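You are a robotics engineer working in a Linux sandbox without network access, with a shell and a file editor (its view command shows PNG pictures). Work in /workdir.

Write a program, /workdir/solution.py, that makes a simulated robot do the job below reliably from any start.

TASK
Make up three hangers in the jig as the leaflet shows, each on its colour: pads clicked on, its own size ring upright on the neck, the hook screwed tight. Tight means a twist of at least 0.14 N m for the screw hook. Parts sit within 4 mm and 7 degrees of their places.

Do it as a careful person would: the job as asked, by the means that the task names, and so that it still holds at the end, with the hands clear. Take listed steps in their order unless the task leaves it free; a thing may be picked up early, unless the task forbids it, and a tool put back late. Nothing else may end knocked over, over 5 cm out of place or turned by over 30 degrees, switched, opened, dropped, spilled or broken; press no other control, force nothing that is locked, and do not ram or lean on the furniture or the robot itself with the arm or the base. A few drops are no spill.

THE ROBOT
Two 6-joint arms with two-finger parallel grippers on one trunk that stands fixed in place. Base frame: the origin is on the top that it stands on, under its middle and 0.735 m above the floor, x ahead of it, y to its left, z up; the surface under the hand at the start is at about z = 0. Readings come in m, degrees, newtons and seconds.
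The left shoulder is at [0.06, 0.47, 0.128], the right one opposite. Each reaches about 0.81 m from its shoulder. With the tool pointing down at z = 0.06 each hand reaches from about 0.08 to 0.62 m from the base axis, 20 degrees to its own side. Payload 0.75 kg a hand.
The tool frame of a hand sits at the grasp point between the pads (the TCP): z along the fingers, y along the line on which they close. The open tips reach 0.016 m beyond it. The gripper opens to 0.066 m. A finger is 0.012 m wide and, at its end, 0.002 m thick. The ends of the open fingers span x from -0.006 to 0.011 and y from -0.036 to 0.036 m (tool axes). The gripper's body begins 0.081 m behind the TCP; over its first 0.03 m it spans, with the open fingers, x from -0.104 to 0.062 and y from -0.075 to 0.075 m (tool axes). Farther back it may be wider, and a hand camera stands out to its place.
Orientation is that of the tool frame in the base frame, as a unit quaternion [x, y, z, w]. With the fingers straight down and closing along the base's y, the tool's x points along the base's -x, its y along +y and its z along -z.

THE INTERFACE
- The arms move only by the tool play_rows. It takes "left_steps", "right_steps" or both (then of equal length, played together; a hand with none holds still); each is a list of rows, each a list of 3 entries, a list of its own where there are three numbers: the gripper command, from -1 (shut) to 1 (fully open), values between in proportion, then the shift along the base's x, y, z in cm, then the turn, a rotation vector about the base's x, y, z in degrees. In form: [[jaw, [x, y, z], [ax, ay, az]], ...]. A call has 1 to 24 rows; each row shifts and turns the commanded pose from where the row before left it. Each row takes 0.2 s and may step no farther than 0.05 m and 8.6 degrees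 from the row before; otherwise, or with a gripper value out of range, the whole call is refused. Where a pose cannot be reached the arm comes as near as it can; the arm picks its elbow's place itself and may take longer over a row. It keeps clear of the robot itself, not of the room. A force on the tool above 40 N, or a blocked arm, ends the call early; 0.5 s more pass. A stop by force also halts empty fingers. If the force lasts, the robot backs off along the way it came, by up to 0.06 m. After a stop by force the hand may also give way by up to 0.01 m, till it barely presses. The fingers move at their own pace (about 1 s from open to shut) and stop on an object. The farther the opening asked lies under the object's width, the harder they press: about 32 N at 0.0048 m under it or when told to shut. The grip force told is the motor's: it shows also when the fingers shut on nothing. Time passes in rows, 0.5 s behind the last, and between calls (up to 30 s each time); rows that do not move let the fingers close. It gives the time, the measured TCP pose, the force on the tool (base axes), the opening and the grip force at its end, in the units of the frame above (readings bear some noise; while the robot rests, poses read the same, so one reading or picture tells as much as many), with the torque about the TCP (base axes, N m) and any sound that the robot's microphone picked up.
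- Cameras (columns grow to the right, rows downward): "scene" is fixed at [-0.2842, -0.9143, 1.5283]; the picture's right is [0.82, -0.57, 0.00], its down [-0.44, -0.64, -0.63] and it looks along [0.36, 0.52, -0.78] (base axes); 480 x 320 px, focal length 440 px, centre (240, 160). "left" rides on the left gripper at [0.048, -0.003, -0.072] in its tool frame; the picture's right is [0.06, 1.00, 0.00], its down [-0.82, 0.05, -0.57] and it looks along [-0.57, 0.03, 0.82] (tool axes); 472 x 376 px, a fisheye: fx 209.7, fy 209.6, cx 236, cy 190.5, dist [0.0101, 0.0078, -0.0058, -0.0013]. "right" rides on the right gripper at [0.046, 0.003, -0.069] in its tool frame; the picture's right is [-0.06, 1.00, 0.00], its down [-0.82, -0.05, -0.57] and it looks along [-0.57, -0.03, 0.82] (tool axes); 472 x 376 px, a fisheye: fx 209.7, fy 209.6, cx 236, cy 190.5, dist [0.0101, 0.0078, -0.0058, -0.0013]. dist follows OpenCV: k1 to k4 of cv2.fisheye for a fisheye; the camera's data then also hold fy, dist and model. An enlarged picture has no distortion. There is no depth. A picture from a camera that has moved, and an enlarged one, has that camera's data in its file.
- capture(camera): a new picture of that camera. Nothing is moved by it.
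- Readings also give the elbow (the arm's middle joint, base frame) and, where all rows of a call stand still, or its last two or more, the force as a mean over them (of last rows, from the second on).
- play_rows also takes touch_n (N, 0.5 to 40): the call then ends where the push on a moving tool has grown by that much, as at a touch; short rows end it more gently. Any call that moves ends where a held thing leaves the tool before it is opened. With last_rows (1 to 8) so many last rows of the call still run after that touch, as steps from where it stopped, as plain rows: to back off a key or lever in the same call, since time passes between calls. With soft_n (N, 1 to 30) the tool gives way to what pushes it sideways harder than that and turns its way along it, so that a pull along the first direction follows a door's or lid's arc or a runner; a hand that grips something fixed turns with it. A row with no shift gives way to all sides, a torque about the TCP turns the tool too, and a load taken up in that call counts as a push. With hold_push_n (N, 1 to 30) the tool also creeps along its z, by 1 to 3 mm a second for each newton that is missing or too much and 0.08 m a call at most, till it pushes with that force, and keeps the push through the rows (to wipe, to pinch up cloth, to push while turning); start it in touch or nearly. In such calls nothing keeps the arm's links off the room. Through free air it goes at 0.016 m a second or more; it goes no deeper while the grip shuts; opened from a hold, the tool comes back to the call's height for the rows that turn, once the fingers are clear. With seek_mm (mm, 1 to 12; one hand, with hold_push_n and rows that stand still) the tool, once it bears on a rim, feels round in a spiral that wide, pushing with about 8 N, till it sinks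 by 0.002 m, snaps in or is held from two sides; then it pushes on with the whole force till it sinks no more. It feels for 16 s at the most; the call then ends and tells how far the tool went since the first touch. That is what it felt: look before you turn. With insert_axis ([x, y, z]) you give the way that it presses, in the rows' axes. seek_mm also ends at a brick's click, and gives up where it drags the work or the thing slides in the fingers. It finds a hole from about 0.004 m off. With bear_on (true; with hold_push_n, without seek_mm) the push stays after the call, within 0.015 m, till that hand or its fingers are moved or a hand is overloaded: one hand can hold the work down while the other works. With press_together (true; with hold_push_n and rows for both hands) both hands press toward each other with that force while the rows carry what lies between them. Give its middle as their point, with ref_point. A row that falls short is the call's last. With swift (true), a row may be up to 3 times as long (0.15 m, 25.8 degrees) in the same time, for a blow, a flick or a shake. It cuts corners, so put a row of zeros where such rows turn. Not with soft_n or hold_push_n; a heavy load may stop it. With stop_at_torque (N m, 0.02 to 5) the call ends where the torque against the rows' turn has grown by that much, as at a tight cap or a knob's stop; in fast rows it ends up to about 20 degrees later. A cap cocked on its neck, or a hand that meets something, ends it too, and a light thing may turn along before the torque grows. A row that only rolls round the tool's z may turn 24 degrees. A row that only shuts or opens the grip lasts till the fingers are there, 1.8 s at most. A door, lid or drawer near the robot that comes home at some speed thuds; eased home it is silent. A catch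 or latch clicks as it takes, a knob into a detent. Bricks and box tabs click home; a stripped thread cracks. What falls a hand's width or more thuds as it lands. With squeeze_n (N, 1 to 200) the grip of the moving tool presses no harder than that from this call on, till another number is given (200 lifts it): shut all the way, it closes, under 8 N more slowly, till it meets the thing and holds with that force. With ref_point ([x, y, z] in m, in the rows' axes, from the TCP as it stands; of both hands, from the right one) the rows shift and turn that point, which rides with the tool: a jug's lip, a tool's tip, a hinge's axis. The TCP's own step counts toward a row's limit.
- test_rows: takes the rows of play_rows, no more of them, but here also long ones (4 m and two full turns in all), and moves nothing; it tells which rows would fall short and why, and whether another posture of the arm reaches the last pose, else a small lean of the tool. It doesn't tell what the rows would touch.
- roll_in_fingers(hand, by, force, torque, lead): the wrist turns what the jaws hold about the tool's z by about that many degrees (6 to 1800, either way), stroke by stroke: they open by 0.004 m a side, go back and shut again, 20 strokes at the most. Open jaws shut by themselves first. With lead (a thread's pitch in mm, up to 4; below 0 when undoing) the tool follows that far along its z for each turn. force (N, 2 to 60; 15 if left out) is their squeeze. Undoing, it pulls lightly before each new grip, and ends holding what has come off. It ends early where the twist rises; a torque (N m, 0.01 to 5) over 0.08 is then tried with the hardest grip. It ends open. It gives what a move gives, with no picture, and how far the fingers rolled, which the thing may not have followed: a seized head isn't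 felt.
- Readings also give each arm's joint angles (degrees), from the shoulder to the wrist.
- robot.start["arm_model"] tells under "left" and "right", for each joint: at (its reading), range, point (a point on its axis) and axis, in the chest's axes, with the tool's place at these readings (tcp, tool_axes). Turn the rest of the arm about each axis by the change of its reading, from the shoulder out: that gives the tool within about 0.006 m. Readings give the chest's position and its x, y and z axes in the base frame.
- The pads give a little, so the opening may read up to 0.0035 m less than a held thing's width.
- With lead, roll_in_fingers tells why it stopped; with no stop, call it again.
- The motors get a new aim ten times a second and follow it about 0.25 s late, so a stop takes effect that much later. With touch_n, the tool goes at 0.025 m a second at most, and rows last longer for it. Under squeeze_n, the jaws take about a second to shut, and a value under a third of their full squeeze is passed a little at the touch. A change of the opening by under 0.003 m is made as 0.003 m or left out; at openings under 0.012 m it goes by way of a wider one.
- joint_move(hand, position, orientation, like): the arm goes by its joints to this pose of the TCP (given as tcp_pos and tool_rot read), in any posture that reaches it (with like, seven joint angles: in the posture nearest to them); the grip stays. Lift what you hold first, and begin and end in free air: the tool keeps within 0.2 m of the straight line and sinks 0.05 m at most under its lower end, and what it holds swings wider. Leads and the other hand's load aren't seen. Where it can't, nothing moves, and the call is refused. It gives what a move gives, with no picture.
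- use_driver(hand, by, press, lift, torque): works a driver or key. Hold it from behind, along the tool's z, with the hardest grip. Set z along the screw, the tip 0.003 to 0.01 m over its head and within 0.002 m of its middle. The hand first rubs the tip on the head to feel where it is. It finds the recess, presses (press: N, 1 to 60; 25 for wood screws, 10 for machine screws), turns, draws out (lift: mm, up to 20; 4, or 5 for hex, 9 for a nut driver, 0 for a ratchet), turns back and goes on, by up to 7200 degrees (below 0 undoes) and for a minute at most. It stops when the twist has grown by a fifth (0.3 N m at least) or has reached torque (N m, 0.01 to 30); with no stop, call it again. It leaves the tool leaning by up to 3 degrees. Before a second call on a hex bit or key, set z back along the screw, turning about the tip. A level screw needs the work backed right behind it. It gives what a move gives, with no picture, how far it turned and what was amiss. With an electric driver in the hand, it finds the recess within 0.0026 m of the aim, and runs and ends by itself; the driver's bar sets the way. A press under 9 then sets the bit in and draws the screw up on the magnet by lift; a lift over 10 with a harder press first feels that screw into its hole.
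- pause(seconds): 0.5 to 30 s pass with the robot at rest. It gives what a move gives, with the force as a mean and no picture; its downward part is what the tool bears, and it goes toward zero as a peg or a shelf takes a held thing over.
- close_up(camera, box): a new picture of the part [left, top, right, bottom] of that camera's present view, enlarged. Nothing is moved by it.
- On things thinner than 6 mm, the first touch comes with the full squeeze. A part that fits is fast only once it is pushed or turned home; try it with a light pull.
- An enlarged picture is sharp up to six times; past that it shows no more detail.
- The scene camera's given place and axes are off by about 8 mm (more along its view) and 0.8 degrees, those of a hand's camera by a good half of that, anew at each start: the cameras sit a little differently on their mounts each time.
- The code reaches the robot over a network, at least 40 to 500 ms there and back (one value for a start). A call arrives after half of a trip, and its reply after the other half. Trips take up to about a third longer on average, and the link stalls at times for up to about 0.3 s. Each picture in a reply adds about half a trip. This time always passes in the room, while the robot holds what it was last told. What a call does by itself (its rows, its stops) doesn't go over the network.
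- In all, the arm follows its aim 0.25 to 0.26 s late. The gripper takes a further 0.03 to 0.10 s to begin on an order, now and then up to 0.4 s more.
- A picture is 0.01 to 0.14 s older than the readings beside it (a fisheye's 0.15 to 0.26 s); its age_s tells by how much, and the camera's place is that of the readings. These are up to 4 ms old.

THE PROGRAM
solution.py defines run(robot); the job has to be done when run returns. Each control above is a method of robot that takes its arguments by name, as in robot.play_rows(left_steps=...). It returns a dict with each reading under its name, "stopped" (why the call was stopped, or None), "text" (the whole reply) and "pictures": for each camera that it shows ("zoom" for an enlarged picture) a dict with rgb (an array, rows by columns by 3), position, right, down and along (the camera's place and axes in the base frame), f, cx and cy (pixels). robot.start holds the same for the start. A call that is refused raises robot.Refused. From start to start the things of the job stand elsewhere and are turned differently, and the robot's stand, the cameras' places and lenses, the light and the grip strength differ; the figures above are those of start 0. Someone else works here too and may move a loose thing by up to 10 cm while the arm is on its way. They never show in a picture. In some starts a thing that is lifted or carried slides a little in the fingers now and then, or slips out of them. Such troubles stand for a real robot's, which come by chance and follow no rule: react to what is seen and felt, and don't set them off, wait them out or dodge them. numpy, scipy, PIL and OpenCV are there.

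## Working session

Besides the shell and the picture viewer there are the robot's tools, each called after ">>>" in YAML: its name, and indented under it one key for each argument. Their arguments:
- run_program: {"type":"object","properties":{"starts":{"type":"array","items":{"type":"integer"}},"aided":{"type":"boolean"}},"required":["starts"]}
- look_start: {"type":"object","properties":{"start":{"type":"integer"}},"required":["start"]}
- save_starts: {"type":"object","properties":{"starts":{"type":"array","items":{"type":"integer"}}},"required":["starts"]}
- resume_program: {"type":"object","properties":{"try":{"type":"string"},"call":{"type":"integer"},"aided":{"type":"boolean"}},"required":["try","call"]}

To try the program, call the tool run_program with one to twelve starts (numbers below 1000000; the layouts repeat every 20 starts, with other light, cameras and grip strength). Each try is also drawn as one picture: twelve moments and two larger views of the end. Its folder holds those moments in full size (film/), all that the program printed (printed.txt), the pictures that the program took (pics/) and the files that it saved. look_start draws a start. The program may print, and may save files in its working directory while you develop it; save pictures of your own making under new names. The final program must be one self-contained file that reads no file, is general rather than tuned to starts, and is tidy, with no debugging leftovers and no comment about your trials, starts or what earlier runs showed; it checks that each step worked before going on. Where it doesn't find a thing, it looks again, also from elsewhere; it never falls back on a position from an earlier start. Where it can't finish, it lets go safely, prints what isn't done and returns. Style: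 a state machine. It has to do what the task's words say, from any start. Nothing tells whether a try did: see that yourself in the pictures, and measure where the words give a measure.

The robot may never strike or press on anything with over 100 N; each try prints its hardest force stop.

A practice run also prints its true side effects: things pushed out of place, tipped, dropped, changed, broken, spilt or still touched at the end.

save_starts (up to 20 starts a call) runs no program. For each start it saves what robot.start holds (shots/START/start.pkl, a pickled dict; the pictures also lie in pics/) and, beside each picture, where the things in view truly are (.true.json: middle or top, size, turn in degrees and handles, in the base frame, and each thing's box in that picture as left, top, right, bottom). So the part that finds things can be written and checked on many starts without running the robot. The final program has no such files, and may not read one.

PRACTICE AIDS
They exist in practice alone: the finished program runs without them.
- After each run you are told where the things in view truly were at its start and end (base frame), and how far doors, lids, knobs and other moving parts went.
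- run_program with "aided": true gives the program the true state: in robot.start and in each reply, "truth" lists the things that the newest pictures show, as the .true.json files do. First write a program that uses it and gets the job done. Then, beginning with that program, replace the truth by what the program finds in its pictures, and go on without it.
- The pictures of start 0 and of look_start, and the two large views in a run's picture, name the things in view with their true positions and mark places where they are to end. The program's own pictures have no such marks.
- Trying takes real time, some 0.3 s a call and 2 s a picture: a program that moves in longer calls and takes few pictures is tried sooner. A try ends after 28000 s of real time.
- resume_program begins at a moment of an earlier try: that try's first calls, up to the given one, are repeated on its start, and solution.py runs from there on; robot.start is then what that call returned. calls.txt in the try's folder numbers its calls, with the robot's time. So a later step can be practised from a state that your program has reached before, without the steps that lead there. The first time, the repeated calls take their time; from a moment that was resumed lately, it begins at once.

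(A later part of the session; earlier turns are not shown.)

```bash
cd /workdir; cat src/f_arm.py; cat src/h_kinds.py; cat dev/harness.py
```

```text
from e_kinematics import *  # DEV


# ---------------------------------------------------------------------------------------------
# One arm: moving, gripping and looking
# ---------------------------------------------------------------------------------------------

WIDE = 0.066
JOINT = np.eye(6)
CHANCE = np.random.default_rng(0)


def sag(joints):
    """By how many degrees the joints would hang under their aims if they had no friction."""
    return np.array([0, 2.35 * norm(links(joints)[1][:2]), 0.45, 0, 0.1, 0])


def stiction(joints):
    """How many degrees an aim has to lead before its joint follows."""
    return np.array([0.08, 1.65 * norm(links(joints)[1][:2]), 0.42, 0.12, 0.25, 0.18])


class Trouble(Exception):
    """A step did not go as planned."""


class Link:
    """Passes calls on to the robot, and keeps its newest readings and what it has heard."""

    def __init__(self, robot):
        self.robot = robot
        self.readings = robot.start
        self.sounds = []

    def call(self, control, **arguments):
        try:
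            reply = getattr(self.robot, control)(**arguments)
        except self.robot.Refused as refusal:
            raise Trouble(f"{control} was refused: {refusal}") from None
        if "time" in reply:
            self.readings = reply
            self.sounds += [line for line in reply["text"].splitlines() if line.startswith("heard")]
        return reply

    def heard(self, sound):
        return any(sound in line for line in self.sounds)


class Arm:
    def __init__(self, link, side):
        self.link, self.side = link, side
        self.signs = np.array([-1, 1, 1, -1, 1, -1]) if side == "left" else np.ones(6)
        self.kinematics = Kinematics(pose(SHOULDERS[side]))
        self.lens = View(link.readings["pictures"][side])
        self.mount = inv(self.read_pose()) @ self.lens.frame
        self.aim = self.neutral
        self.opening = WIDE
        self.view = None
        self.target = self.joints
        self.mishaps = np.zeros((0, 6))

    def reading(self, name):
        return self.link.readings[f"{self.side}_{name}"]

    def read_pose(self):
        return pose(self.reading("tcp_pos"), Rotation.from_quat(self.reading("tool_rot")).as_matrix())

    @property
    def joints(self):
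        """The joint readings, made finer by the reading of the tool's pose."""
        joints = np.delete(self.reading("joint angles"), 2) * self.signs
        tool = links(joints)[2]
        weights = np.array([1e4] * 3 + [1e3] * 3)
        slopes = 100 * differences(tool, links(joints + np.eye(6) / 100)[2]) * weights
        miss = differences(tool, pose(-SHOULDERS[self.side]) @ self.read_pose()) * weights
        return joints + np.linalg.solve(slopes @ slopes.T + np.eye(6) * 1100, slopes @ miss)

    @property
    def neutral(self):
        """The aim under which no joint tends to move."""
        joints = self.joints
        return joints - sag(joints)

    @property
    def tool(self):
        return self.kinematics.tool(self.joints)

    @property
    def width(self):
        return self.reading("grip_width")

    def note_mishap(self):
        self.mishaps = np.vstack([self.mishaps, self.target])

    def wariness(self, joints):
        """A cost that grows with the number of mishaps in postures like these."""
        apart = np.abs(joints[..., None, :] - self.mishaps).max(-1)
        return 1.5 * np.exp(-(apart / 25) ** 2).sum(-1) ** 2

    # Moving

    def anchor(self, joints=None):
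        """In free air, gives the robot its aim outright, since stops, pushes and long ways shift the aim.

        Given a posture, the arm goes there by its joints, as it can even with a straight elbow.
        """
        aim = self.neutral if joints is None else joints - sag(joints)
        told = links(aim)[2]
        with contextlib.suppress(Trouble):
            self.link.call("joint_move", hand=self.side, position=(told[:3, 3] + SHOULDERS[self.side]).tolist(),
                           orientation=Rotation.from_matrix(told[:3, :3]).as_quat().tolist(),
                           like=np.insert(aim * self.signs, 2, 0).tolist())
            self.aim = aim

    def play(self, aims, **options):
        """Plays one row for each aim. Tells whether they all ran."""
        jaw = float(np.clip(2 * self.opening / WIDE - 1, -1, 1))
        for first in range(0, len(aims), 24):
            batch = np.array([self.aim, *aims[first:first + 24]])
            told = links(batch)[2]
            rows = [[jaw, (100 * (b - a)[:3, 3]).tolist(), turn_of(b[:3, :3] @ a[:3, :3].T).tolist()]
                    for a, b in zip(told, told[1:])]
            reply = self.link.call("play_rows", **{f"{self.side}_steps": rows}, **options)
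            self.aim = batch[-1]
            if reply["stopped"] or "out of reach" in reply["text"]:
                self.aim = self.neutral
                return False
        return True

    def aims_along(self, path, stride):
        """Aims that draw the joints along a path in spite of their sag and friction."""
        aims, before = [], self.joints
        pull = (self.aim - self.neutral) / stiction(before)
        for joints in path:
            change = joints - before
            pull = pull + (np.sign(change) - pull) * np.clip((np.abs(change) - 0.02) / 0.08, 0, 1)
            last, before = (aims or [self.aim])[-1], joints
            for count in itertools.count(1):
                steps = np.linspace(last, joints - sag(joints) + pull * stiction(joints), count + 1)
                told = links(steps)[2]
                moves = differences(told[:-1], told[1:])
                if (np.linalg.norm(moves[:, :3], axis=1).max() < stride
                        and np.linalg.norm(moves[:, 3:], axis=1).max() < math.radians(8.3)):
                    break
            aims += list(steps[1:])
        return aims

    def follow(self, path, stride=0.04, rest=1, **options):
        """Moves through joint angles. Tells whether it ran to the end."""
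        self.target = path[-1]
        aims = self.aims_along(path, stride)
        return self.play(aims + aims[-1:] * rest, **options)

    def line(self, start, goal, step=0.012):
        distance, degrees = gap(start, goal)
        count = max(1, math.ceil(distance / step), math.ceil(degrees / 6))
        return self.kinematics.joints(np.array([blend(start, goal, k / count) for k in range(1, count + 1)]))

    def slide(self, goal, step=0.012, **options):
        """Moves the tool along a straight line. Tells whether it ran to the end."""
        path = self.line(self.tool, goal, step)
        if leeway(path).min() < min(-4, leeway(self.joints) - 1):
            raise Trouble("the way is out of reach")
        return self.follow(path, **options)

    def drift(self, goal):
        """How far to the side the tool is apt to stray on its way down from a goal that it has just slid to."""
        outward = unit((goal - self.kinematics.shoulder)[:3, 3] * (X + Y))
        return 0.6 * (self.tool - goal)[:3, 3] * (X + Y) + 0.5 * MM * outward

    def shift(self, way, **options):
        """Moves the aim by a vector of the world, leaving the joints to trail as they do."""
        told = links(self.aim)[2]
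        way = self.kinematics.shoulder[:3, :3].T @ way
        count = math.ceil(norm(way) / (4 * MM))
        return self.play([solve(pose(way * k / count) @ told) for k in range(1, count + 1)], **options)

    def swivel(self, motion):
        """Turns the aim by a small motion of the world, so that the tool goes on pressing as it does."""
        told = links(self.aim)[2]
        goal = told @ inv(self.tool) @ motion @ self.tool
        return self.play([solve(blend(told, goal, share)) for share in (0.2, 0.4, 0.6, 0.8, 1, 1)])

    def limbs_clear(self, room, joints, girth):
        """Which postures keep the arm's links off things, and the hand off the arm's own foot."""
        elbow, wrist, hand = links(joints + np.degrees(self.kinematics.values[6:12]))
        tools = self.kinematics.tool(joints)
        crook = hinge(2, joints[..., 0]) @ hinge(1, joints[..., 1]) @ (UPPER_ARM * Z)
        limb = np.stack([crook] + [elbow + share * (wrist - elbow) for share in (0, 0.4, 0.6, 0.8, 1)], -2)
        limb = np.concatenate([put(self.kinematics.shoulder, limb),
                               (tools[..., :3, 3] - 0.16 * tools[..., :3, 2])[..., None, :]], -2)
        clear = (limb[..., 2] - room.level(limb, girth)).min(-1) > girth
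        for back, radius in ((0, 0.148), (0.09, 0.186)):
            x, y, z = np.moveaxis(hand[..., :3, 3] - back * hand[..., :3, 2], -1, 0)
            clear &= (np.hypot(x, y) > radius) | (z > 0.08)
        return clear

    def clear(self, room, joints, opening, margin, under=None, load=None, girth=0.04):
        """Which postures keep the arm, the hand and its load off things."""
        tools = self.kinematics.tool(joints)
        clear = self.limbs_clear(room, joints, girth) & room.admits(tools, opening, margin, under)
        return clear if load is None else clear & (room.headroom(tools, load, margin) > margin)

    def route(self, room, start, goal, load=None):
        """A clear path between two postures, by way of raised or random ones where need be."""
        opening, ends = max(self.opening, self.width), np.array([start, goal])
        tools = self.kinematics.tool(ends)
        astray = ends.mean(0) + CHANCE.uniform(-1, 1, (120, 6)) * (np.ptp(ends, axis=0) / 2 + (15, 30, 30, 15, 25, 0))
        stops = np.vstack([*(self.kinematics.joints(lifted(tools, rise)) for rise in (0.02, 0.05, 0.1, 0.16)),
                           *(ends - JOINT[1] * up for up in (5, 12, 22, 38)),
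                           astray[(leeway(astray) > 8) & self.clear(room, astray, opening, 0.05, 0.1)][:30]])
        stops = np.vstack([ends, stops[leeway(stops) > min(leeway(ends).min(), 0)]])

        def passable(a, b, margin, girth):
            path = np.linspace(stops[a], stops[b], 2 + int(np.abs(stops[b] - stops[a]).max() / 1.5))
            way = np.min(np.linalg.norm(self.kinematics.tool(path)[:, None, :3, 3] - tools[:, :3, 3], axis=2)
                         + np.abs(path[:, None] - ends).max(2) * MM, axis=1)
            midway, throughout = path[way > max(2.5 * margin, 0.008)], path[way > 0.008]
            return (self.clear(room, midway, opening, margin, None, load, girth).all()
                    and self.clear(room, throughout, opening, min(margin, 0.003), None, load, 0.65 * girth).all())

        for margin, girth in ((0.035, 0.04), (0.02, 0.04), (0.008, 0.04), (0.003, 0.03), (0, 0.02)):
            lengths, passed = np.linalg.norm(stops[:, None] - stops, axis=2) + 15, set()
            while True:
                onward, nodes = dijkstra(lengths, indices=1, return_predecessors=True)[1], [0]
                if onward[0] < 0:
                    break
                while nodes[-1] != 1:
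                    nodes.append(onward[nodes[-1]])
                for a, b in set(zip(nodes, nodes[1:])) - passed:
                    if not passable(a, b, margin, girth):
                        lengths[a, b] = lengths[b, a] = np.inf
                        break
                    passed.add((a, b))
                else:
                    return stops[nodes[1:]]
        return None

    def travel(self, room, goal, load=None):
        self.anchor()
        self.target = goal
        path = self.route(room, self.joints, goal, load)
        if path is None:
            raise Trouble("there is no clear way")
        if not self.follow(path, rest=2):
            raise Trouble(f"the arm did not get there: {self.link.readings['stopped'] or 'out of reach'}")
        self.anchor()

    def grip(self, opening, **options):
        self.opening = opening
        self.play([self.aim] * 2, **options)
        return self.width

    def pinch(self):
        """Shuts the fingers on a thing, and keeps them centred at full squeeze."""
        self.grip(max(self.grip(0) - 5.2 * MM, 0))

    def twist(self, degrees, torque, advance):
        """Rolls the tool clockwise by up to so many degrees, and moves it on along its axis as it does.

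        Tells whether it met that torque.
        """
        def bearing():
            return -np.dot(self.reading("wrist_torque"), self.read_pose()[:3, 2])

        end, slowly = self.joints[5] + degrees, False
        for _ in range(40):
            left = (JOINT_HIGH[5] + 4 if slowly else end) - self.joints[5]
            if left < 4 or bearing() >= torque:
                break
            if slowly:
                self.play([self.aim + JOINT[5] * 4])
            else:
                goal = self.kinematics.joints(backed(self.tool, -advance * left / 180))
                goal[5] = self.joints[5] + left
                # The torque is watched about the first row's axis, so that row has to be a roll.
                self.follow([self.joints + (goal - self.joints) / 8, goal], rest=0, stop_at_torque=0.15)
                slowly = "torque" in (self.link.readings["stopped"] or "")
        met = bearing() >= torque
        if slowly:
            self.play([self.aim - JOINT[5] * 6])
        return met

    def withdraw(self, room):
        """Draws the hand back and up, if it is among things. An arm that is hemmed in rises and swings free."""
        opening = max(self.opening, self.width)
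        for _ in range(3):
            path = self.line(self.tool, lifted(backed(self.tool, 0.015), 0.015))
            if room.admits(self.tool, opening, 0.02):
                break
            if leeway(path).min() < -4 or not self.limbs_clear(room, path[-1], 0.03):
                path = self.line(self.tool, lifted(self.tool, 0.015))
            if leeway(path).min() > -4:
                self.follow(path)
        if not self.clear(room, self.joints, opening, 0, girth=0.025):
            postures = self.joints - JOINT[1] * 15 + np.outer(sorted(range(-30, 31, 3), key=abs), JOINT[0])
            self.follow(postures[[0, np.argmax(self.clear(room, postures, opening, 0.01))]])

    # Looking

    def look(self, points=None, least=60):
        """A picture, enlarged round the points if there are any."""
        if points is None:
            picture = self.link.call("capture", camera=self.side)["pictures"][self.side]
        else:
            lens = self.lens
            lens.frame = self.tool @ self.mount
            pixels = lens.pixels(points)
            half = min(max(np.ptp(pixels, axis=0).max() / 2 + 8, least / 2), 140)
            middle = np.clip((pixels.min(0) + pixels.max(0)) / 2, half, [lens.width - half, lens.height - half])
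            box = [int(value) for value in (*(middle - half), *(middle + half))]
            picture = self.link.call("close_up", camera=self.side, box=box)["pictures"]["zoom"]
        view = View(picture)
        view.joints = self.joints
        view.fingers = fingers_at(self.width)
        self.pose_view(view)
        self.view = view if points is None else self.view
        return view
< truncated lines 319-351 >
...=lambda points: points[:, 2] > -0.0285, pitch=4)
        rough = Fit(views[::2], pivot=pivot, reaches=(28, 16, 8, 4), **options)
        fit = Fit(views, pivot=rough.pivot, reaches=(6, 4, 3), **options)
        if fit.share > 0.6:
            self.mount = pivot @ inv(fit.pivot) @ self.mount
        return fit.share > 0.6

    def take_bearings(self, view, others=(), guesses=(np.eye(4),), least=0.6):
        """Fits the bench in a view, and learns from that where the tool is."""
        spread = np.minimum(self.kinematics.spread(view.joints), [0.008] * 3 + [3] * 3)
        blur = 3 * (spread[:3].max() / 0.25 + math.radians(spread[3:].max())) * view.focal[0]
        reaches = [reach for reach in (25, 12) if reach < 2 * blur] + [5, 3]
        best = None
        for guess in guesses:
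            tool = view.tool @ guess
            view.frame = tool @ self.mount
            fit = Fit([view], [(BENCH, inv(tool))], tool, 3 * spread, reaches, others)
            if best is None or fit.share > best[0].share:
                best = fit, tidy(inv(fit.motion) @ tool)
            if fit.share > 0.75:
                break
        fit, tool = best
        found = fit.share > least and fit.count > 60 and gap(tool, view.tool)[0] < 4.5 * norm(spread[:3])
        if found:
            self.kinematics.learn(view.joints, tool, fit.doubt)
        self.pose_view(view)
        return found

    def overview(self, others):
        """A whole picture, set right by the bench in it even if the bench has shifted."""
        view, known = self.look(), self.kinematics
        if not self.take_bearings(view, others):
            self.kinematics = known.loosened()
            if not self.take_bearings(view, others, least=0.72):
                self.kinematics = known
                self.pose_view(view)
        return view
from g_setup import *  # DEV


# ---------------------------------------------------------------------------------------------
# Kinds of parts: how they can lie, and how they can be held
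# ---------------------------------------------------------------------------------------------

TIP = np.array([3.5, 0, 16]) * MM
TIPPINGS = [np.array([turn((a * step, b * step, 0)) for a in range(-2, 3) for b in range(-2, 3)])
            for step in (3, 3, 3, 3, 3, 3, 1, 0.5)]


def pinches(point, closing, leans, width, cost=0.0, depth=0.0, along=-Z):
    """Grips that close along a line through a point, the fingers leaning about that line.

    The fingertips go past the point by depth. Each grip is (tool pose, width, cost).
    """
    grips = []
    for side, lean in itertools.product((1, -1), leans):
        fingers = turn(closing * lean) @ along
        rotation = np.column_stack([np.cross(side * closing, fingers), side * closing, fingers])
        grips.append((pose(np.multiply(point, MM) - rotation @ (TIP - Z * depth * MM), rotation), width * MM, cost))
    return grips


class Kind:
    """What parts of one sort have in common.

    rests lists how such a part can lie on a level top, as rotation vectors; the first two are steady.
    twins are the turns about its own z that leave it as good as it was; alike tells what they make of each grip.
    least_share is how much of its outline a picture has to show where it is thought to be.
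    slack is by how many degrees it may seem askew on its seat; the tilt of a ring shows poorly.
    """

    def __init__(self, name, shapes, count, least_share, weight_at, rests, twins, grips):
        self.name, self.shapes, self.count, self.least_share = name, shapes, count, least_share
        self.slack = 15 if name == "ring" else 6.5
        self.middle = Z * weight_at * MM
        self.twins = np.array([spin(Z * yaw) for yaw in twins])
        self.grips, self.widths, self.costs = map(np.array, zip(*grips))
        flat = self.grips.reshape(-1, 16)
        self.alike = np.array([cKDTree(flat).query((twin @ self.grips).reshape(-1, 16))[1] for twin in self.twins])
        shape = next(iter(shapes.values()))
        self.hull = Lump(np.vstack([lump.points for lump in shape.lumps])).points
        points = np.vstack([self.hull, shape.samples[:, :3]])
        self.points = points[np.unique(np.floor(points / (3 * MM)), axis=0, return_index=True)[1]]
        self.rests = [self.laid(turn(vector), np.zeros(3)) for vector in rests]

    def laid(self, rotation, spot):
        """The pose, so turned, that has its middle over a spot and its lowest point at that height."""
        return pose(spot - rotation @ self.middle * (X + Y) - Z * (self.hull @ rotation[2]).min(), rotation)

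    def settled(self, place, room):
        """The pose into which the part tips from this one, on what stands below."""
        centre, rotation = put(place, self.middle), place[:3, :3]
        for tilts in TIPPINGS:
            spokes = (self.points - self.middle) @ np.swapaxes(tilts @ rotation, 1, 2)
            heights = (room.level(spokes + centre) - spokes[..., 2]).max(1)
            best = np.argmin(heights - 10 * MM * tilts[:, 2, 2])
            rotation = tilts[best] @ rotation
        return pose((*centre[:2], heights[best]), rotation) @ pose(-self.middle)


HANGER_KIND = Kind(
    "hanger", HANGERS, 3, 0.55, 33, [(0, 0, 0), (84, 0, 0)], (0, 180),
    [*pinches((27, 0, 51), Y, range(-20, 41, 10), 11.7), *pinches((-27, 0, 51), Y, range(-40, 21, 10), 11.7),
     *pinches((60, 0, 27), Y, range(-40, 41, 10), 11.7, 5), *pinches((-60, 0, 27), Y, range(-40, 41, 10), 11.7, 5),
     *pinches((0, 0, 81), X, (*range(-75, -29, 15), *range(30, 76, 15)), 14.9, 4, depth=3)])
PAD_KIND = Kind(
    "pad", {ANY: PAD}, 6, 0.56, 10, [(0, 0, 0), (180, 0, 0), (90, 0, 0), (0, 90, 0)], (0, 180),
    [*pinches((0, 0, 4.5), Y, range(-50, 51, 10), 33.6), *pinches((0, 0, 8), Y, range(-50, 51, 10), 33.6, 1),
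     *pinches((0, 0, 7), Y, (*range(-180, -59, 15), *range(60, 180, 15)), 33.6, 2, depth=2),
     *pinches((0, 0, 10), X, range(-180, 180, 15), 45, 3, depth=3),
     *(grip for skew in (-12, 12) for grip in pinches((0, 0, 7), turn(X * skew) @ Y, range(-180, 180, 15), 34, 6, 1,
                                                      turn(X * skew) @ -Z))])
RING_KIND = Kind(
    "ring", RINGS, 3, 0.55, RING_TOP / 2, [(0, 0, 0), (90, 0, 0)], range(0, 360, 15),
    [grip for yaw in range(0, 180, 15) for grip in
     pinches((0, 0, RING_TOP / 2), turn(Z * yaw) @ Y, range(-180, 180, 15), 27, depth=2.5)])
HOOK_KIND = Kind(
    "hook", {ANY: HOOK}, 3, 0.39, 24, [(99, 0, 0), (-99, 0, 0)], (0, 180),
    [*(grip for yaw, (depth, cost) in itertools.product(range(-30, 31, 10), ((5, 0), (3, 2))) for grip in pinches(
        (0, 0, 1.5), turn(Z * yaw) @ X, (*range(-135, -44, 10), *range(45, 136, 10)), 20, cost + abs(yaw) / 20, depth)),
     *pinches((0, 0, 15), X, (*range(-115, -44, 10), *range(45, 116, 10)), 2 * WIRE, 4, depth=3),
     *(grip for radial in hinge(1, -np.arange(-10, 191, 20)) @ X for grip in pinches(
         LOOP_RADIUS * radial + LOOP_AT * Z, radial, (*range(-130, -49, 10), *range(50, 131, 10)), 2 * WIRE, 5,
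         depth=1.2, along=-np.cross(radial, Y)))])
KINDS = (HANGER_KIND, PAD_KIND, RING_KIND, HOOK_KIND)


class Part:
    def __init__(self, kind, colour, place):
        self.kind, self.colour, self.place = kind, colour, place
        self.shape = kind.shapes[colour]
        self.seen_from = lifted(place, 0.3)[:3, 3]
        self.top_known = kind is not RING_KIND
        self.chances_to_shift = 0 if kind is HANGER_KIND else 2

    @property
    def centre(self):
        return put(self.place, self.kind.middle)
"""Runs the job with a trace, overlays and checkpoints."""
import sys,pickle,os,time,functools,copyreg; sys.path[:0]=['/workdir/dev']
import shutil,glob
if os.path.basename(os.getcwd())[:3].isdigit() and not os.path.exists('src'): shutil.copytree('/workdir/src','src',ignore=shutil.ignore_patterns('__pycache__'))
sys.path.insert(0,'/workdir/src')
import k_job,i_find,f_arm,j_plan,h_kinds
from k_job import *
from lib import Log
from vis import draw
np.set_printoptions(suppress=True,linewidth=200,precision=1)
SHAPES=[BENCH,SURROUNDINGS,STAND,*FINGERS.values(),*HANGERS.values(),*RINGS.values(),PAD,HOOK,*KINDS]
class P(pickle.Pickler):
    def persistent_id(s,o):
        if isinstance(o,(Shape,Kind)):
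            for n,x in enumerate(SHAPES):
                if x is o: return n
        if isinstance(o,Log): return -1
class U(pickle.Unpickler):
    def persistent_load(s,n): return SHAPES[n] if n>=0 else None
Room.__getstate__=lambda s:dict(heights=s.heights.astype(np.float32),widened={})
import gzip
def dump(job,name):
    with gzip.open(name,'wb',1) as f: P(f).dump(job)
def undump(name): return U(gzip.open(name)).load()
TR=[None]; JOB=[None]; N=[0]
def tr(*a):
    if TR[0]: print(*a,file=TR[0],flush=True)
def fmt(T): return '%s %s'%(np.round(T[:3,3]*1e3,1),np.round(turn_of(T)).astype(int))
def snap(view,items,name,text):
    N[0]+=1; os.makedirs('v',exist_ok=True)
    cv2.imwrite(f'v/{N[0]:03d}_{name}.jpg',draw(view,items,1,200/np.percentile(view.rgb,98),pitch=7,text=text)); return N[0]
_match=Scene.match
def match(s,view,part,places,*a,**k):
    if TR[0]: os.makedirs('m',exist_ok=True); dump((view,part,list(places),a,[p for p in s.parts if p is not part],sys._getframe(1).f_code.co_name),f'm/{N[0]+1:03d}.gz')
    f=_match(s,view,part,places,*a,**k)
    n=snap(view,[(part.shape,f.place)],part.kind.name,'%.2f'%f.score)
    d=gap(places[3 if len(places)==7 else 0],f.place)
    tr('    v%d %s %s %.2f/%d at %s tilt %.0f moved %.1f/%.0f'%(n,part.kind.name,'ok' if f.good else 'NO',f.score,f.count,np.round(put(f.place,part.kind.middle)*1e3,1),angle(f.place[:3,2],Z),d[0]*1e3,d[1])); return f
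Scene.match=match
_ls=i_find.lettering_sense
def ls(view,ring):
    r=_ls(view,ring); tr('      letters',r); return r
i_find.lettering_sense=ls
LAST=[None]
_ph=Job.place_hanger
def ph(s,holder,place):
    b=sys._getframe(1).f_locals.get('best')
    if b: LAST[0]=b
    return _ph(s,holder,place)
Job.place_hanger=ph
_sl=Arm.slide
def sl(s,goal,*a,**k):
    before=s.tool; r=_sl(s,goal,*a,**k); fr=sys._getframe(1)
    if TR[0]: print(s.link.robot.n,s.side,fr.f_code.co_name,fr.f_lineno-fr.f_code.co_firstlineno,*np.round(np.concatenate([goal[:3,3]-before[:3,3],s.tool[:3,3]-goal[:3,3],goal[:3,3]-s.kinematics.shoulder[:3,3]])*1e3,2),*np.round(s.joints-s.kinematics.joints(goal),3),*np.round(s.kinematics.joints(goal),2),*np.round(s.kinematics.joints(goal)-s.kinematics.joints(before),2),file=open('slides.txt','a'))
    return r
Arm.slide=sl
_fh=Job.follow_hanger
def fh(s,holder,views,*a):
    if TR[0]: os.makedirs('m',exist_ok=True); dump((views,holder.part,holder.place,[p for p in s.scene.parts if p is not holder.part]),f'm/f{N[0]+1:03d}.gz')
    r=_fh(s,holder,views,*a); n=snap(views[-1],[(holder.part.shape,holder.part.place)],'follow','')
    tr('    v%d follow %.2f'%(n,r),np.round(holder.part.place[:3,3]*1e3,1),'lean %.1f'%angle(holder.part.place[:3,2],Z)); return r
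Job.follow_hanger=fh
_tb=Arm.take_bearings
def tb(s,view,*a,**k):
    before=s.tool; r=_tb(s,view,*a,**k)
    if JOB[0] and JOB[0].scene and (not r or gap(before,s.tool)[0]>.0006): tr('    bearings',r,'%.1f'%(gap(before,s.tool)[0]*1e3))
    return r
Arm.take_bearings=tb
_call=Link.call
def call(s,control,**kw):
    r=_call(s,control,**kw)
    if 'time' in r:
        ex=[x[:120] for x in r['text'].splitlines() if x.startswith(('heard','stopped')) or 'out of reach' in x]
        if ex: tr('    !',s.robot.n,*ex)
    return r
Link.call=call
_fg=Job.height_over_seat
def fg(s):
    import linecache; fr=sys._getframe(1)
    if fr.f_code.co_name=='has_sunk_to':
        tr('    peck',np.round((put(s.arm.tool,s.held[:3,3])-s.seat.place[:3,3])*1e3,1),s.arm.reading('ft_force'),s.arm.width)
    return _fg(s)
Job.height_over_seat=fg
_tw=Arm.twist
def tw(s,*a):
    q=s.joints[5]; r=_tw(s,*a); tr('    twist %.0f>%.0f'%(q,s.joints[5]),r,s.width); return r
Arm.twist=tw
_sh=Arm.shift
def sh(s,*a,**k):
    r=_sh(s,*a,**k); tr('    shift',np.round(put(s.tool,TIP)*1e3,1),s.reading('ft_force')); return r
Arm.shift=sh
STATES='calibrate survey make_room read_ring choose approach grasp carry put_down insert check press screw review hold_aside resume straighten recover unload inspect finish'.split()
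STOP=[lambda job,name:False]
def wrapped(name):
    f=getattr(Job,name)
    @functools.wraps(f)
    def g(s):
        rb=s.link.robot
        if name not in('calibrate','grasp','carry','approach'): dump(s,f'ck/{rb.n:04d}_{name}.gz')
        if STOP[0](s,name): tr('STOP',rb.n); return None
        tr('%d t%.0f %s'%(rb.n,s.link.readings['time'],name)); t=time.process_time()
        try: r=f(s)
        except Trouble as e: tr('  TROUBLE',e); raise
        if name in('choose','make_room') and r.__name__ in('approach','read_ring'):
            m=s.move; tr('  >',s.seat.name if name=='choose' else 'aside '+m.part.kind.name,m.arm.side,'cost %.1f'%m.cost,'final' if m.final else 'rest %s'%fmt(m.goal),'from',np.round(m.part.centre*1e3),'lean %.0f'%angle((m.part.place@m.grip)[:3,2],-Z),'cpu %.0f'%(time.process_time()-t))
        return r
    setattr(Job,name,g)
for n in STATES: wrapped(n)
def modern(job):
    for a in job.arms: a.__dict__.setdefault('mishaps',np.zeros((0,6))); a.__dict__.setdefault('target',a.joints)
    if job.scene:
        b=Room([(BENCH,np.eye(4))]); job.scene.supports=b,b.trimmed()
        for p in job.scene.parts: p.__dict__.setdefault('seen_from',p.centre+Z*.3)
def go(robot,ck=None,state=None,stop=None):
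    os.makedirs('ck',exist_ok=True); TR[0]=open('trace.txt','w')
    if stop: STOP[0]=stop
    rb=Log(robot)
    if ck:
        run,n=ck; f=sorted(glob.glob(f'/workdir/runs/{run}/ck/{n:04d}_{state or "*"}.gz'),key=os.path.getmtime)[0]
        job=undump(f); job.link.robot=rb; rb.n=n; state=os.path.basename(f)[5:-3]
        for k,v in dict(holders=[x for x in job.seats if x.holder is x],paused=None,inspected=False).items(): job.__dict__.setdefault(k,v)
        for x in job.seats: x.__dict__.setdefault('doubted',False)
        modern(job)
        if job.move: job.move.__dict__.setdefault('frees',None)
    else: job=Job(rb); state='calibrate'
    JOB[0]=job; sys.stdout=TR[0]; job.run(getattr(job,state)); dump(job,'ck/end.gz')
    tr('END t%.0f'%job.link.readings['time'],'calls',rb.n,'cpu %.0f'%time.process_time(),'troubles',job.troubles)
def spy(robot,test,until=1e9):
    """After each play_rows, traces the truth of the things that pass a test."""
    inner=Link.call
    def call(s,control,**kw):
        r=inner(s,control,**kw)
        if control=='play_rows' and s.robot.n<=until:
            t=robot.capture(camera='scene').get('truth',[]); t=t['things'] if isinstance(t,dict) else t
            a=JOB[0].arm
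            tr('      spy',s.robot.n,np.round(a.tool[:3,3]*1e3,1),'q6 %.0f'%a.joints[5],a.reading('ft_force'),a.reading('wrist_torque'),'w%.1f'%(a.width*1e3),' | '.join('%s %s y%s t%s'%(x['name'],np.round(np.array(x['centre'])*1e3,1),x.get('yaw'),x.get('tilt')) for x in t if test(x)))
        return r
    Link.call=call
```

```bash
cd /workdir; cat src/j_plan.py; sed -n 1,99p src/d_parts.py | grep -n -E "^[A-Z_, ]+ = |HOOK|RING" 
```

```text
from i_find import *  # DEV


# ---------------------------------------------------------------------------------------------
# Choosing an arm and a grip, and a place to set a part down where one grip will not do
# ---------------------------------------------------------------------------------------------

APPROACH = 0.035
REGRIP = 4.0
REST_SPOTS = np.array([(-222, 0), (-222, -90), (-222, 90), (-60, -230), (40, -250), (-90, -330), (0, 240), (10, -350),
                       (-222, -200), (0, 330), (-225, 200), (-235, -300)]) * MM
ASLANT = spin(X * 30)
PROPS = [*(((-BOARD[0] - 10.6, y, 0), 90) for y in range(-330, 271, 30)),
         *(((end * 95.3, y, BOARD_TOP), end * 90) for end in (-1, 1) for y in RACK)]


def strain(arm, room, tools, width):
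    """How ill each tool pose suits the arm for taking or leaving a thing that wide; inf where it cannot."""
    flat = tools.reshape(-1, 4, 4)
    costs = np.full(len(flat), np.inf)
    chosen = np.flatnonzero(flat[:, 2, 2] < -0.1)
    ways = np.stack([flat[chosen], backed(flat[chosen], APPROACH), lifted(flat[chosen], APPROACH)])
    joints = arm.kinematics.joints(ways)
    slack = leeway(joints).min(0)
    for first in range(0, len(chosen), 2000):
        batch = first + np.flatnonzero(slack[first:first + 2000] > 1)
        for way, margin, under in ((0, 1 * MM, 0), (1, 3 * MM, 2 * MM), (2, 3 * MM, 2 * MM)):
            batch = batch[arm.clear(room, joints[way, batch], width + 7 * MM, margin, under)]
        roomy = arm.clear(room, joints[0, batch], width + 14 * MM, 4 * MM, 0)
        lean = np.degrees(np.arccos(-flat[chosen[batch], 2, 2].clip(-1, 1)))
        stretch = (62 - joints[:, batch, 2].min(0)).clip(0)
        costs[chosen[batch]] = ((lean / 35) ** 2 + 2 * ~roomy + 4 / (1 + slack[batch] / 2) + (stretch / 8) ** 2
                                + arm.wariness(joints[0, batch]))
    return costs.reshape(tools.shape[:-2])


def grip_costs(arms, room, kind, places):
    """The strain for each place of a part, each arm and each grip."""
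    costs = np.empty((len(places), len(arms), len(kind.grips)))
    for (n, arm), width in itertools.product(enumerate(arms), np.unique(kind.widths)):
        chosen = kind.widths == width
        costs[:, n, chosen] = strain(arm, room, places[:, None] @ kind.grips[chosen], width)
    return costs


def aslant(places):
    return np.isclose(places[..., 2, 2], ASLANT[2, 2])


def propped_places(room, ground):
    """Poses of a pad on its side, in which the board's edge or the rack keeps it from rolling onto its dome."""
    places = [PAD_KIND.laid(turn(Z * yaw) @ turn(X * 90), np.multiply(spot, MM)) for spot, yaw in PROPS]
    return [place for place, points in ((place, put(place, PAD_KIND.points)) for place in places)
            if (room.level(points, 0.012) == ground.level(points, 0.012)).all()]


def rest_places(room, ground, kind, spots=5):
    """Poses in which a part can be left on free and level spots. A pad may be left to tip onto its feet."""
    places = []
    for spot in REST_SPOTS:
        level = float(ground.level(spot))
        free = []
        for rest in kind.rests[:2] + [ASLANT] * (kind is PAD_KIND):
            span = 360 // len(kind.twins) if abs(rest[2, 2]) > 0.99 else 360
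            for yaw in range(0, span, 30):
                place = kind.laid(turn(Z * yaw) @ rest[:3, :3], np.append(spot, level))
                points = put(place, kind.points)
                if room.level(points, 0.02).max() < level + MM and ground.level(points).min() > level - MM:
                    free.append(place)
        places += [free] * bool(free)
    return np.reshape(sum(places[:spots], propped_places(room, ground) if kind is PAD_KIND else []), (-1, 4, 4))


def ease(arms, room, part):
    """The least strain with which a part can be taken."""
    return (grip_costs(arms, room, part.kind, part.place[None]) + part.kind.costs).min()


class Move:
    """One part taken with one grip, to be left at a goal: its seat if final, else a place to rest.

    frees is the part, if any, that is to be moved aside while this one is in the air.
    """

    def __init__(self, cost, part, arm, grip, goal, final):
        self.cost, self.part, self.arm, self.goal, self.final = cost, part, arm, goal, final
        self.grip, self.width = part.kind.grips[grip], part.kind.widths[grip]
        self.origin, self.unloadings, self.frees = part.place, 0, None


def plan_move(arms, scene, parts, goals=np.zeros((0, 4, 4))):
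    """The best next move to bring one of the parts to one of the goals.

    Without goals, the part is only to be got out of the way. None if there is no move.
    A grip on bare wire will do to move a part aside, but is too unsteady for fitting it.
    """
    kind, room = parts[0].kind, scene.room(*parts)
    takes = np.array([grip_costs(arms, scene.room(part), kind, part.place[None])[0] for part in parts]) + kind.costs

    def with_twins(costs):
        return np.min([costs[..., alike] for alike in kind.alike], 0)

    def best(places, leaves, final):
        if not len(places):
            return Move(np.inf, parts[0], None, 0, None, final)
        totals = takes[:, None] + leaves
        part, place, arm, grip = np.unravel_index(np.argmin(totals), totals.shape)
        return Move(totals.min(), parts[part], arms[arm], grip, places[place], final)

    leaves = with_twins(grip_costs(arms, room, kind, goals)) + np.where(kind.widths < 5 * MM, np.inf, 0)
    move = best(goals, leaves, True)
    if move.cost > takes.min() + REGRIP + 2 + leaves.min(initial=np.inf) or not np.isfinite(move.cost):
        rests = rest_places(scene.room(), scene.ground, kind)
        retakes = grip_costs(arms, room, kind, rests)
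        stops = values = with_twins(retakes) + REGRIP * aslant(rests)[:, None, None]
        onward = leaves.min(0, initial=np.inf)
        for _ in range(3 * bool(len(goals))):
            values = stops + (retakes + kind.costs + onward).min((1, 2), keepdims=True) + REGRIP
            onward = np.minimum(onward, values.min(0, initial=np.inf))
        move = min(move, best(rests, values, False), key=lambda option: option.cost)
    return move if np.isfinite(move.cost) else None


def plan_lift(arms, scene, hanger, riders, part):
    """A move that takes a hanger out of the jig, so that the other hand can get at a part beside it."""
    costs = grip_costs(arms, scene.room(hanger), HANGER_KIND, hanger.place[None])[0] + HANGER_KIND.costs
    costs += [[ease([helper], scene.room(part, hanger, *riders), part)] for helper in arms[::-1]]
    arm, grip = np.unravel_index(np.argmin(costs), costs.shape)
    move = Move(costs.min(), hanger, arms[arm], grip, hanger.place, True)
    move.frees = part
    return move


def crown(arm, room, hook):
    """The cost and the tool pose for turning a hook: the slot between the fingers over the top of its loop."""
    top = put(hook.place, Z * (LOOP_AT + LOOP_RADIUS) * MM)
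    outward = unit((top - arm.kinematics.shoulder[:3, 3]) * (X + Y))
    for lean in range(0, 41, 2):
        along = turn(np.cross(outward, Z) * lean) @ -Z
        closing = unit(np.cross(along, hook.place[:3, 0]))
        tools = np.array([pose(top - along * 8 * MM, np.column_stack([np.cross(y, along), y, along]))
                          for y in (closing, -closing)])
        joints = arm.kinematics.joints(tools)
        first = np.argmin(np.where(joints[:, 5] < JOINT_LOW[5], np.inf, joints[:, 5]))
        stroke = np.linspace(joints[first], joints[first] * (1 - JOINT[5]) + JOINT[5] * JOINT_HIGH[5], 12)
        raised = arm.kinematics.joints(lifted(tools[first], APPROACH))
        if joints[first, 2] > 62 and leeway(raised) > -1 and arm.clear(room, stroke, 0.025, 2 * MM).all():
            return lean, tools[first]
    return np.inf, None
8:NECK_TOP, COLLAR_TOP, PEG_AT, PEG_TOP, ARM_TOP = 88.2, 72.3, 114.0, 33.0, 26.0
9:CHANNEL_TOP, PAD_TOP, PAD_END = 9.0, 21.0, 22.76
10:RING_RADIUS, RING_TOP = 13.5, 14.6
11:STUB, LOOP_AT, LOOP_RADIUS, WIRE = 12.0, 50.0, 21.0, 2.1
65:    profile = [(8.1, 0), (RING_RADIUS, 0), (RING_RADIUS, RING_TOP), (8.1, RING_TOP)]
97:HANGERS = {colour: make_hanger(colour) for colour in PATCHES}
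98:RINGS = {colour: make_ring(colour) for colour in PATCHES}
99:PAD, HOOK = make_pad(), make_hook()
```

```bash
cd /workdir; grep -n -A42 "^FINGERS\|^def fingers_at" src/c_models.py src/e_kinematics.py | head -70; grep -n -A32 "def admits" src/*.py | cut -d- -f3- | head -50; ls runs | tail -30 | tr '\n' ' '; cat runs/085*/out.txt runs/086*/out.txt | cut -c1-260
```

```text
src/c_models.py:73:FINGERS = {side: make_finger(side) for side in (-1, 1)}
src/c_models.py-74-
src/c_models.py-75-
src/c_models.py:76:def fingers_at(opening):
src/c_models.py-77-    return [(FINGERS[side], pose((0, side * opening / 2, 0))) for side in (-1, 1)]
src/e_kinematics.py:204:    def admits(self, tools, opening, margin, under=None):
        """Whether the hand is clear at each pose: by margin to the sides, by under below the fingers."""
        finger = FINGER_POINTS + Y * opening / 2
        under = margin if under is None else under
        return ((self.headroom(tools, np.vstack([finger, finger * [1, -1, 1]]), margin) > under)
                & (self.headroom(tools, BODY_POINTS, margin + 7 * MM) > margin + 2 * MM))
066_start75 067_start77 068_start75 069_start75 070_start75 071_start75 072_start75 073_start98 074_start98 075_start84 076_start84 077_start78 078_start110 078_start111 078_start112 078_start113 078_start114 078_start115 078_start116 078_start117 078_start118 078_start119 079_start110 080_start116 081_start112 082_start112 083_start110 084_start116 085_start110 086_start116 start left [0.4363, 0.0788, 0.1372] [-0.5, -0.4, 5.9] 0.0181 [([0.452, 0.091, 0.075], 90.0, 1), ([0.453, 0.091, 0.157], 86.0, 1)]
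grip left [0.4361, 0.0783, 0.137] [-0.4, 0.1, 6.9] 0.0251 [([0.451, 0.091, 0.075], 90.0, 0), ([0.451, 0.091, 0.156], 86.0, 0)]
grip left [0.4364, 0.0788, 0.1369] [-0.7, 1.3, 5.6] 0.0181 [([0.451, 0.091, 0.075], 90.0, 0), ([0.451, 0.091, 0.156], 86.0, 0)]
grip left [0.4364, 0.0788, 0.1369] [-0.2, 1.0, 5.9] 0.0181 [([0.451, 0.091, 0.075], 90.0, 0), ([0.451, 0.091, 0.156], 86.0, 0)]
press left [0.4366, 0.0788, 0.1369] [-0.5, -1.1, 8.2] 0.0181 [([0.451, 0.091, 0.075], 90.0, 0), ([0.451, 0.091, 0.156], 86.0, 0)]
in left [0.4381, 0.0799, 0.1365] [0.5, -2.9, 8.6] 0.0181 [([0.452, 0.091, 0.075], 90.0, 2), ([0.455, 0.091, 0.156], 77.0, 2)]
back left [0.4383, 0.0775, 0.1375] [0.4, 3.6, 6.2] 0.0181 [([0.451, 0.091, 0.075], 90.0, 0), ([0.451, 0.091, 0.156], 99.0, 0)]
start right [0.4431, -0.0124, 0.1378] [0.6, 2.0, 5.7] 0.0182 [([0.451, -0.009, 0.075], -90.0, 1), ([0.453, -0.009, 0.156], 87.0, 1)]
grip right [0.4407, -0.0118, 0.1352] [-0.3, 1.0, 2.1] 0.0252 [([0.45, -0.009, 0.075], -90.0, 0), ([0.45, -0.009, 0.156], 87.0, 0)]
grip right [0.4422, -0.0129, 0.1344] [0.0, -0.3, 4.7] 0.0182 [([0.451, -0.009, 0.075], -90.0, 0), ([0.451, -0.009, 0.156], 87.0, 0)]
grip right [0.4422, -0.0129, 0.1344] [-0.6, -0.2, 4.5] 0.0182 [([0.451, -0.009, 0.075], -90.0, 0), ([0.451, -0.009, 0.156], 87.0, 0)]
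press right [0.4426, -0.0129, 0.1343] [1.0, 1.9, 5.4] 0.0182 [([0.451, -0.009, 0.075], -90.0, 0), ([0.452, -0.009, 0.156], 87.0, 0)]
in right [0.4386, -0.0115, 0.1334] [-2.7, -6.6, 3.4] 0.0182 [([0.45, -0.009, 0.075], -90.0, 2), ([0.447, -0.009, 0.156], 78.0, 2)]
back right [0.4444, -0.0144, 0.1352] [3.9, 4.0, 8.2] 0.0179 [([0.452, -0.009, 0.075], -90.0, 1), ([0.453, -0.009, 0.156], 101.0, 1)]
```

```bash
cd /workdir; ls runs/078_start110 runs/054_start98; ls -d runs/*/ck | tail -40 | tr '\n' ' '; grep -n -A45 "def match" src/i_find.py; grep -n -B1 -A8 "^def heading\|^def wrap" src/a_geometry.py; tail -30 runs/054_start98/trace.txt | cut -c1-150
```

```text
runs/054_start98:
calls.txt
ck
film
film.png
log.pkl
m
pics
printed.txt
slides.txt
solution.py
src
trace.txt
v

runs/078_start110:
calls.txt
film
film.png
pics
printed.txt
solution.py
runs/048_start75/ck runs/048_start76/ck runs/048_start77/ck runs/048_start78/ck runs/048_start79/ck runs/048_start80/ck runs/048_start84/ck runs/048_start85/ck runs/048_start89/ck runs/049_start75/ck runs/050_start75/ck runs/052_start76/ck runs/053_start76/ck runs/054_start81/ck runs/054_start82/ck runs/054_start83/ck runs/054_start86/ck runs/054_start87/ck runs/054_start88/ck runs/054_start90/ck runs/054_start91/ck runs/054_start92/ck runs/054_start93/ck runs/054_start96/ck runs/054_start98/ck runs/055_start83/ck runs/058_start105/ck runs/059_start75/ck runs/060_start75/ck runs/061_start75/ck runs/062_start75/ck runs/063_start98/ck runs/066_start75/ck runs/067_start77/ck runs/072_start75/ck runs/073_start98/ck runs/074_start98/ck runs/075_start84/ck runs/076_start84/ck runs/077_start78/ck 35:    def matches(self, field, patterns, least, allowed=True):
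36-        """Where a field of complex values agrees with one of the patterns: the spot and the pattern."""
37-        spectrum = np.fft.fft2((field * self.clear).astype(np.complex64))
38-        scores = []
39-        for points, values in patterns:
40-            kernel = np.zeros(field.shape, np.complex64)
41-            np.add.at(kernel, tuple(np.rint(points / CELL).astype(int).T[::-1]), values / len(values))
42-            scores.append(np.fft.ifft2(spectrum * np.fft.fft2(kernel).conj()).real)
43-        best = np.max(scores, 0)
44-        peaks = np.argwhere((best == cv2.dilate(best, np.ones((21, 21)))) & (best > least) & self.clear & allowed)
45-        peaks = sorted(map(tuple, peaks), key=lambda peak: -best[peak])[:8]
46-        return [(self.points[peak], int(np.argmax([score[peak] for score in scores]))) for peak in peaks]
47-
48-    def pads(self):
49-        """Pale patches of a pad's outline: their spots, each with the ways the pad may be turned."""
50-        yaws = range(0, 180, 15)
51-        patterns = [trace(pad_plan()[[*range(40), 0]], spin(Z * yaw)) for yaw in yaws]
52-        slopes = gradient(tint(self.rgb, PALE))
53-        red, _, blue = np.moveaxis(cv2.blur(self.rgb, (13, 13)), -1, 0)
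54-        cream = (red > 0.95 * blue) & (red < 1.6 * blue) & (blue > 1.12 * np.median(blue[self.clear]))
55-        return [(spot, [turn(Z * yaws[n]) @ rest[:3, :3] for rest in PAD_KIND.rests])
56-                for spot, n in self.matches(blurred(-slopes / (np.abs(slopes) + 0.02), 1), patterns, 0.33, cream)]
57-
58-    def hooks(self):
59-        """Thin lines of a hook's form: their spots, each with the way the hook is turned."""
60-        turns = [turn(Z * yaw) @ rest[:3, :3] for rest in HOOK_KIND.rests for yaw in range(0, 360, 8)]
61-        patterns = []
62-        for rotation in turns:
63-            place = pose(rotation=rotation) @ pose(-HOOK_KIND.middle)
64-            lines = trace(np.vstack([-Z * STUB, wire_path()]), place), trace([(-10, 0, 1.5), (10, 0, 1.5)], place)
65-            points, rights = map(np.concatenate, zip(*lines))
66-            patterns.append((points, rights ** 2))
67-        shade = (100 * np.log((self.rgb[..., 2] + 22) / 22)).astype(np.uint8)
68-        slopes = gradient((shade - cv2.medianBlur(shade, 11).astype(np.float32)) / 100) ** 2
69-        field = blurred(slopes, 1.2) / (blurred(np.abs(slopes), 1.2).real + 0.003)
70-        return [(spot, [turns[n]]) for spot, n in self.matches(field, patterns, 0.44)]
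71-
72-
73-def blurred(field, sigma):
74-    real, imaginary = (cv2.GaussianBlur(np.float32(part), (0, 0), sigma) for part in (field.real, field.imag))
75-    return real + 1j * imaginary
76-
77-
78-def gradient(image):
79-    image = cv2.GaussianBlur(image, (0, 0), 0.6)
80-    return (cv2.Sobel(image, cv2.CV_32F, 1, 0) + 1j * cv2.Sobel(image, cv2.CV_32F, 0, 1)) / 4
--
188:    def match(self, view, part, places, shift, tilt, reach, loose=False, axes=None, favour=0.0):
189-        """Fits a part from each of the poses, and moves it to the best fit if that is good.
190-
191-        shift (m) and tilt (degrees) are the doubt of the poses, in the given axes or the world's;
192-        reach (m) is the width of the search; favour, by how much a fit that is turned from the first pose has to win.
193-        A loose part is expected to be at rest on what stands below. A pad has the same outline
194-        either way up, so of its poses the one that accounts for more edges is preferred.
195-        """
196-        kind, first = part.kind, places[0]
197-        scale = view.focal[0] / norm(put(first, kind.middle) - view.frame[:3, 3])
198-        reaches = [max(reach * scale / 2 ** n, 3) for n in range(5) if n < 3 or reach * scale / 2 ** n > 2]
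199-        spread = np.concatenate([np.broadcast_to(shift, 3), np.broadcast_to(tilt, 3)])
200-        near = [(other.shape, other.place) for other in self.parts
201-                if other is not part and norm(other.centre - first[:3, 3]) < 0.2]
202-
203-        def fitted(place, reaches, pitch=5, spread=spread):
204-            pivot = pose(put(place, kind.middle), axes)
205-            fit = Fit([view], [(part.shape, inv(pivot) @ place)], pivot, spread, reaches, near, pitch=pitch)
206-            fit.place = tidy(fit.motion @ place)
207-            fit.score = fit.share if fit.count < 25 or kind is not HOOK_KIND else hook_score(fit, scale)
208-            fit.good = fit.score > kind.least_share and fit.count > 24
209-            fit.rank = fit.score + 0.3 * math.log(fit.count + 1) * (loose and kind is PAD_KIND and fit.good)
210-            fit.rank -= favour * min(gap(fit.place, first)[1] / 15, 1)
211-            return fit
212-
213-        if len(places) > 3:
214-            rough = sorted((fitted(place, reaches[:3], 12) for place in places), key=lambda fit: -fit.rank)
215-            places, reaches = [fit.place for fit in rough[:3]], reaches[1:]
216-        fit = max((fitted(place, reaches) for place in places), key=lambda fit: fit.rank)
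217-        if loose and kind is not HANGER_KIND:
218-            places = [self.resting(view, kind, fit.place[:3, :3], put(fit.place, kind.middle), support)
219-                      for support in self.supports]
220-            level = np.array([2 * MM, 2 * MM, 0.15 * MM, 0.4, 0.4, 6])
221-            rested = max((fitted(place, reaches[-3:], spread=level) for place in places), key=lambda fit: fit.score)
222-            fit = rested if rested.score > fit.score - 0.08 else fit
223-        fit.view, fit.scale = view, scale
224-        if fit.good:
225-            part.place, part.seen_from = fit.place, view.frame[:3, 3]
226-        return fit
227-
228-    def confirm(self, view, part):
229-        """Finds a loose part again, whose distance the last view may have misjudged. Tells whether it is there."""
230-        kind, places, sight = part.kind, [part.place], unit(part.centre - part.seen_from)
231-        if kind is PAD_KIND and abs(part.place[2, 2]) > 0.8:
232-            places.append(part.place @ about(kind.middle, turn(X * 180)))
233-        fit = self.match(view, part, places, 3 * MM, 6, 5 * MM, True)
69-
70:def heading(vector):
71-    return math.degrees(math.atan2(vector[1], vector[0]))
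72-
73-
74:def wrap(degrees, period=360):
75-    return (degrees + period / 2) % period - period / 2
76-
77-
78-def gap(a, b):
79-    """Distance and angle between two poses."""
80-    return norm(a[:3, 3] - b[:3, 3]), norm(turn_of(inv(a) @ b))
81-
82-
    twist -17>169 False 0.0046
    twist -16>168 False 0.0048
    twist -17>169 False 0.0048
    ! 987 stopped in row 23 (right hand): the torque grew by the amount asked; the commanded pose is now the measured one
    twist -16>167 False 0.0068
    ! 998 stopped in row 3 (right hand): the torque grew by the amount asked; the commanded pose is now the measured one
    twist -18>-7 True 0.0077
1004 t1550 choose
1004 t1550 review
    v174 follow 0.92 [-79.7   0.9  31. ] lean 0.1
1009 t1555 choose
1009 t1555 check
    v175 follow 0.92 [-79.7   0.8  31. ] lean 0.1
    v176 hook ok 0.61/302 at [-80.4   0.6 143.4] tilt 0 moved 0.9/16
1011 t1555 choose
1011 t1555 inspect
1011 t1555 choose
1011 t1555 review
    v177 follow 0.91 [-79.6   0.9  31. ] lean 0.1
1016 t1561 choose
1016 t1561 review
    v178 follow 0.88 [-0.   0.8 31. ] lean 0.0
1021 t1565 choose
1021 t1565 review
    v179 follow 0.92 [79.8 -0.3 31. ] lean 0.0
1026 t1572 choose
1026 t1572 inspect
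1026 t1572 finish
All three hangers are made up.
END t1578 calls 1029 cpu 68 troubles 0
```

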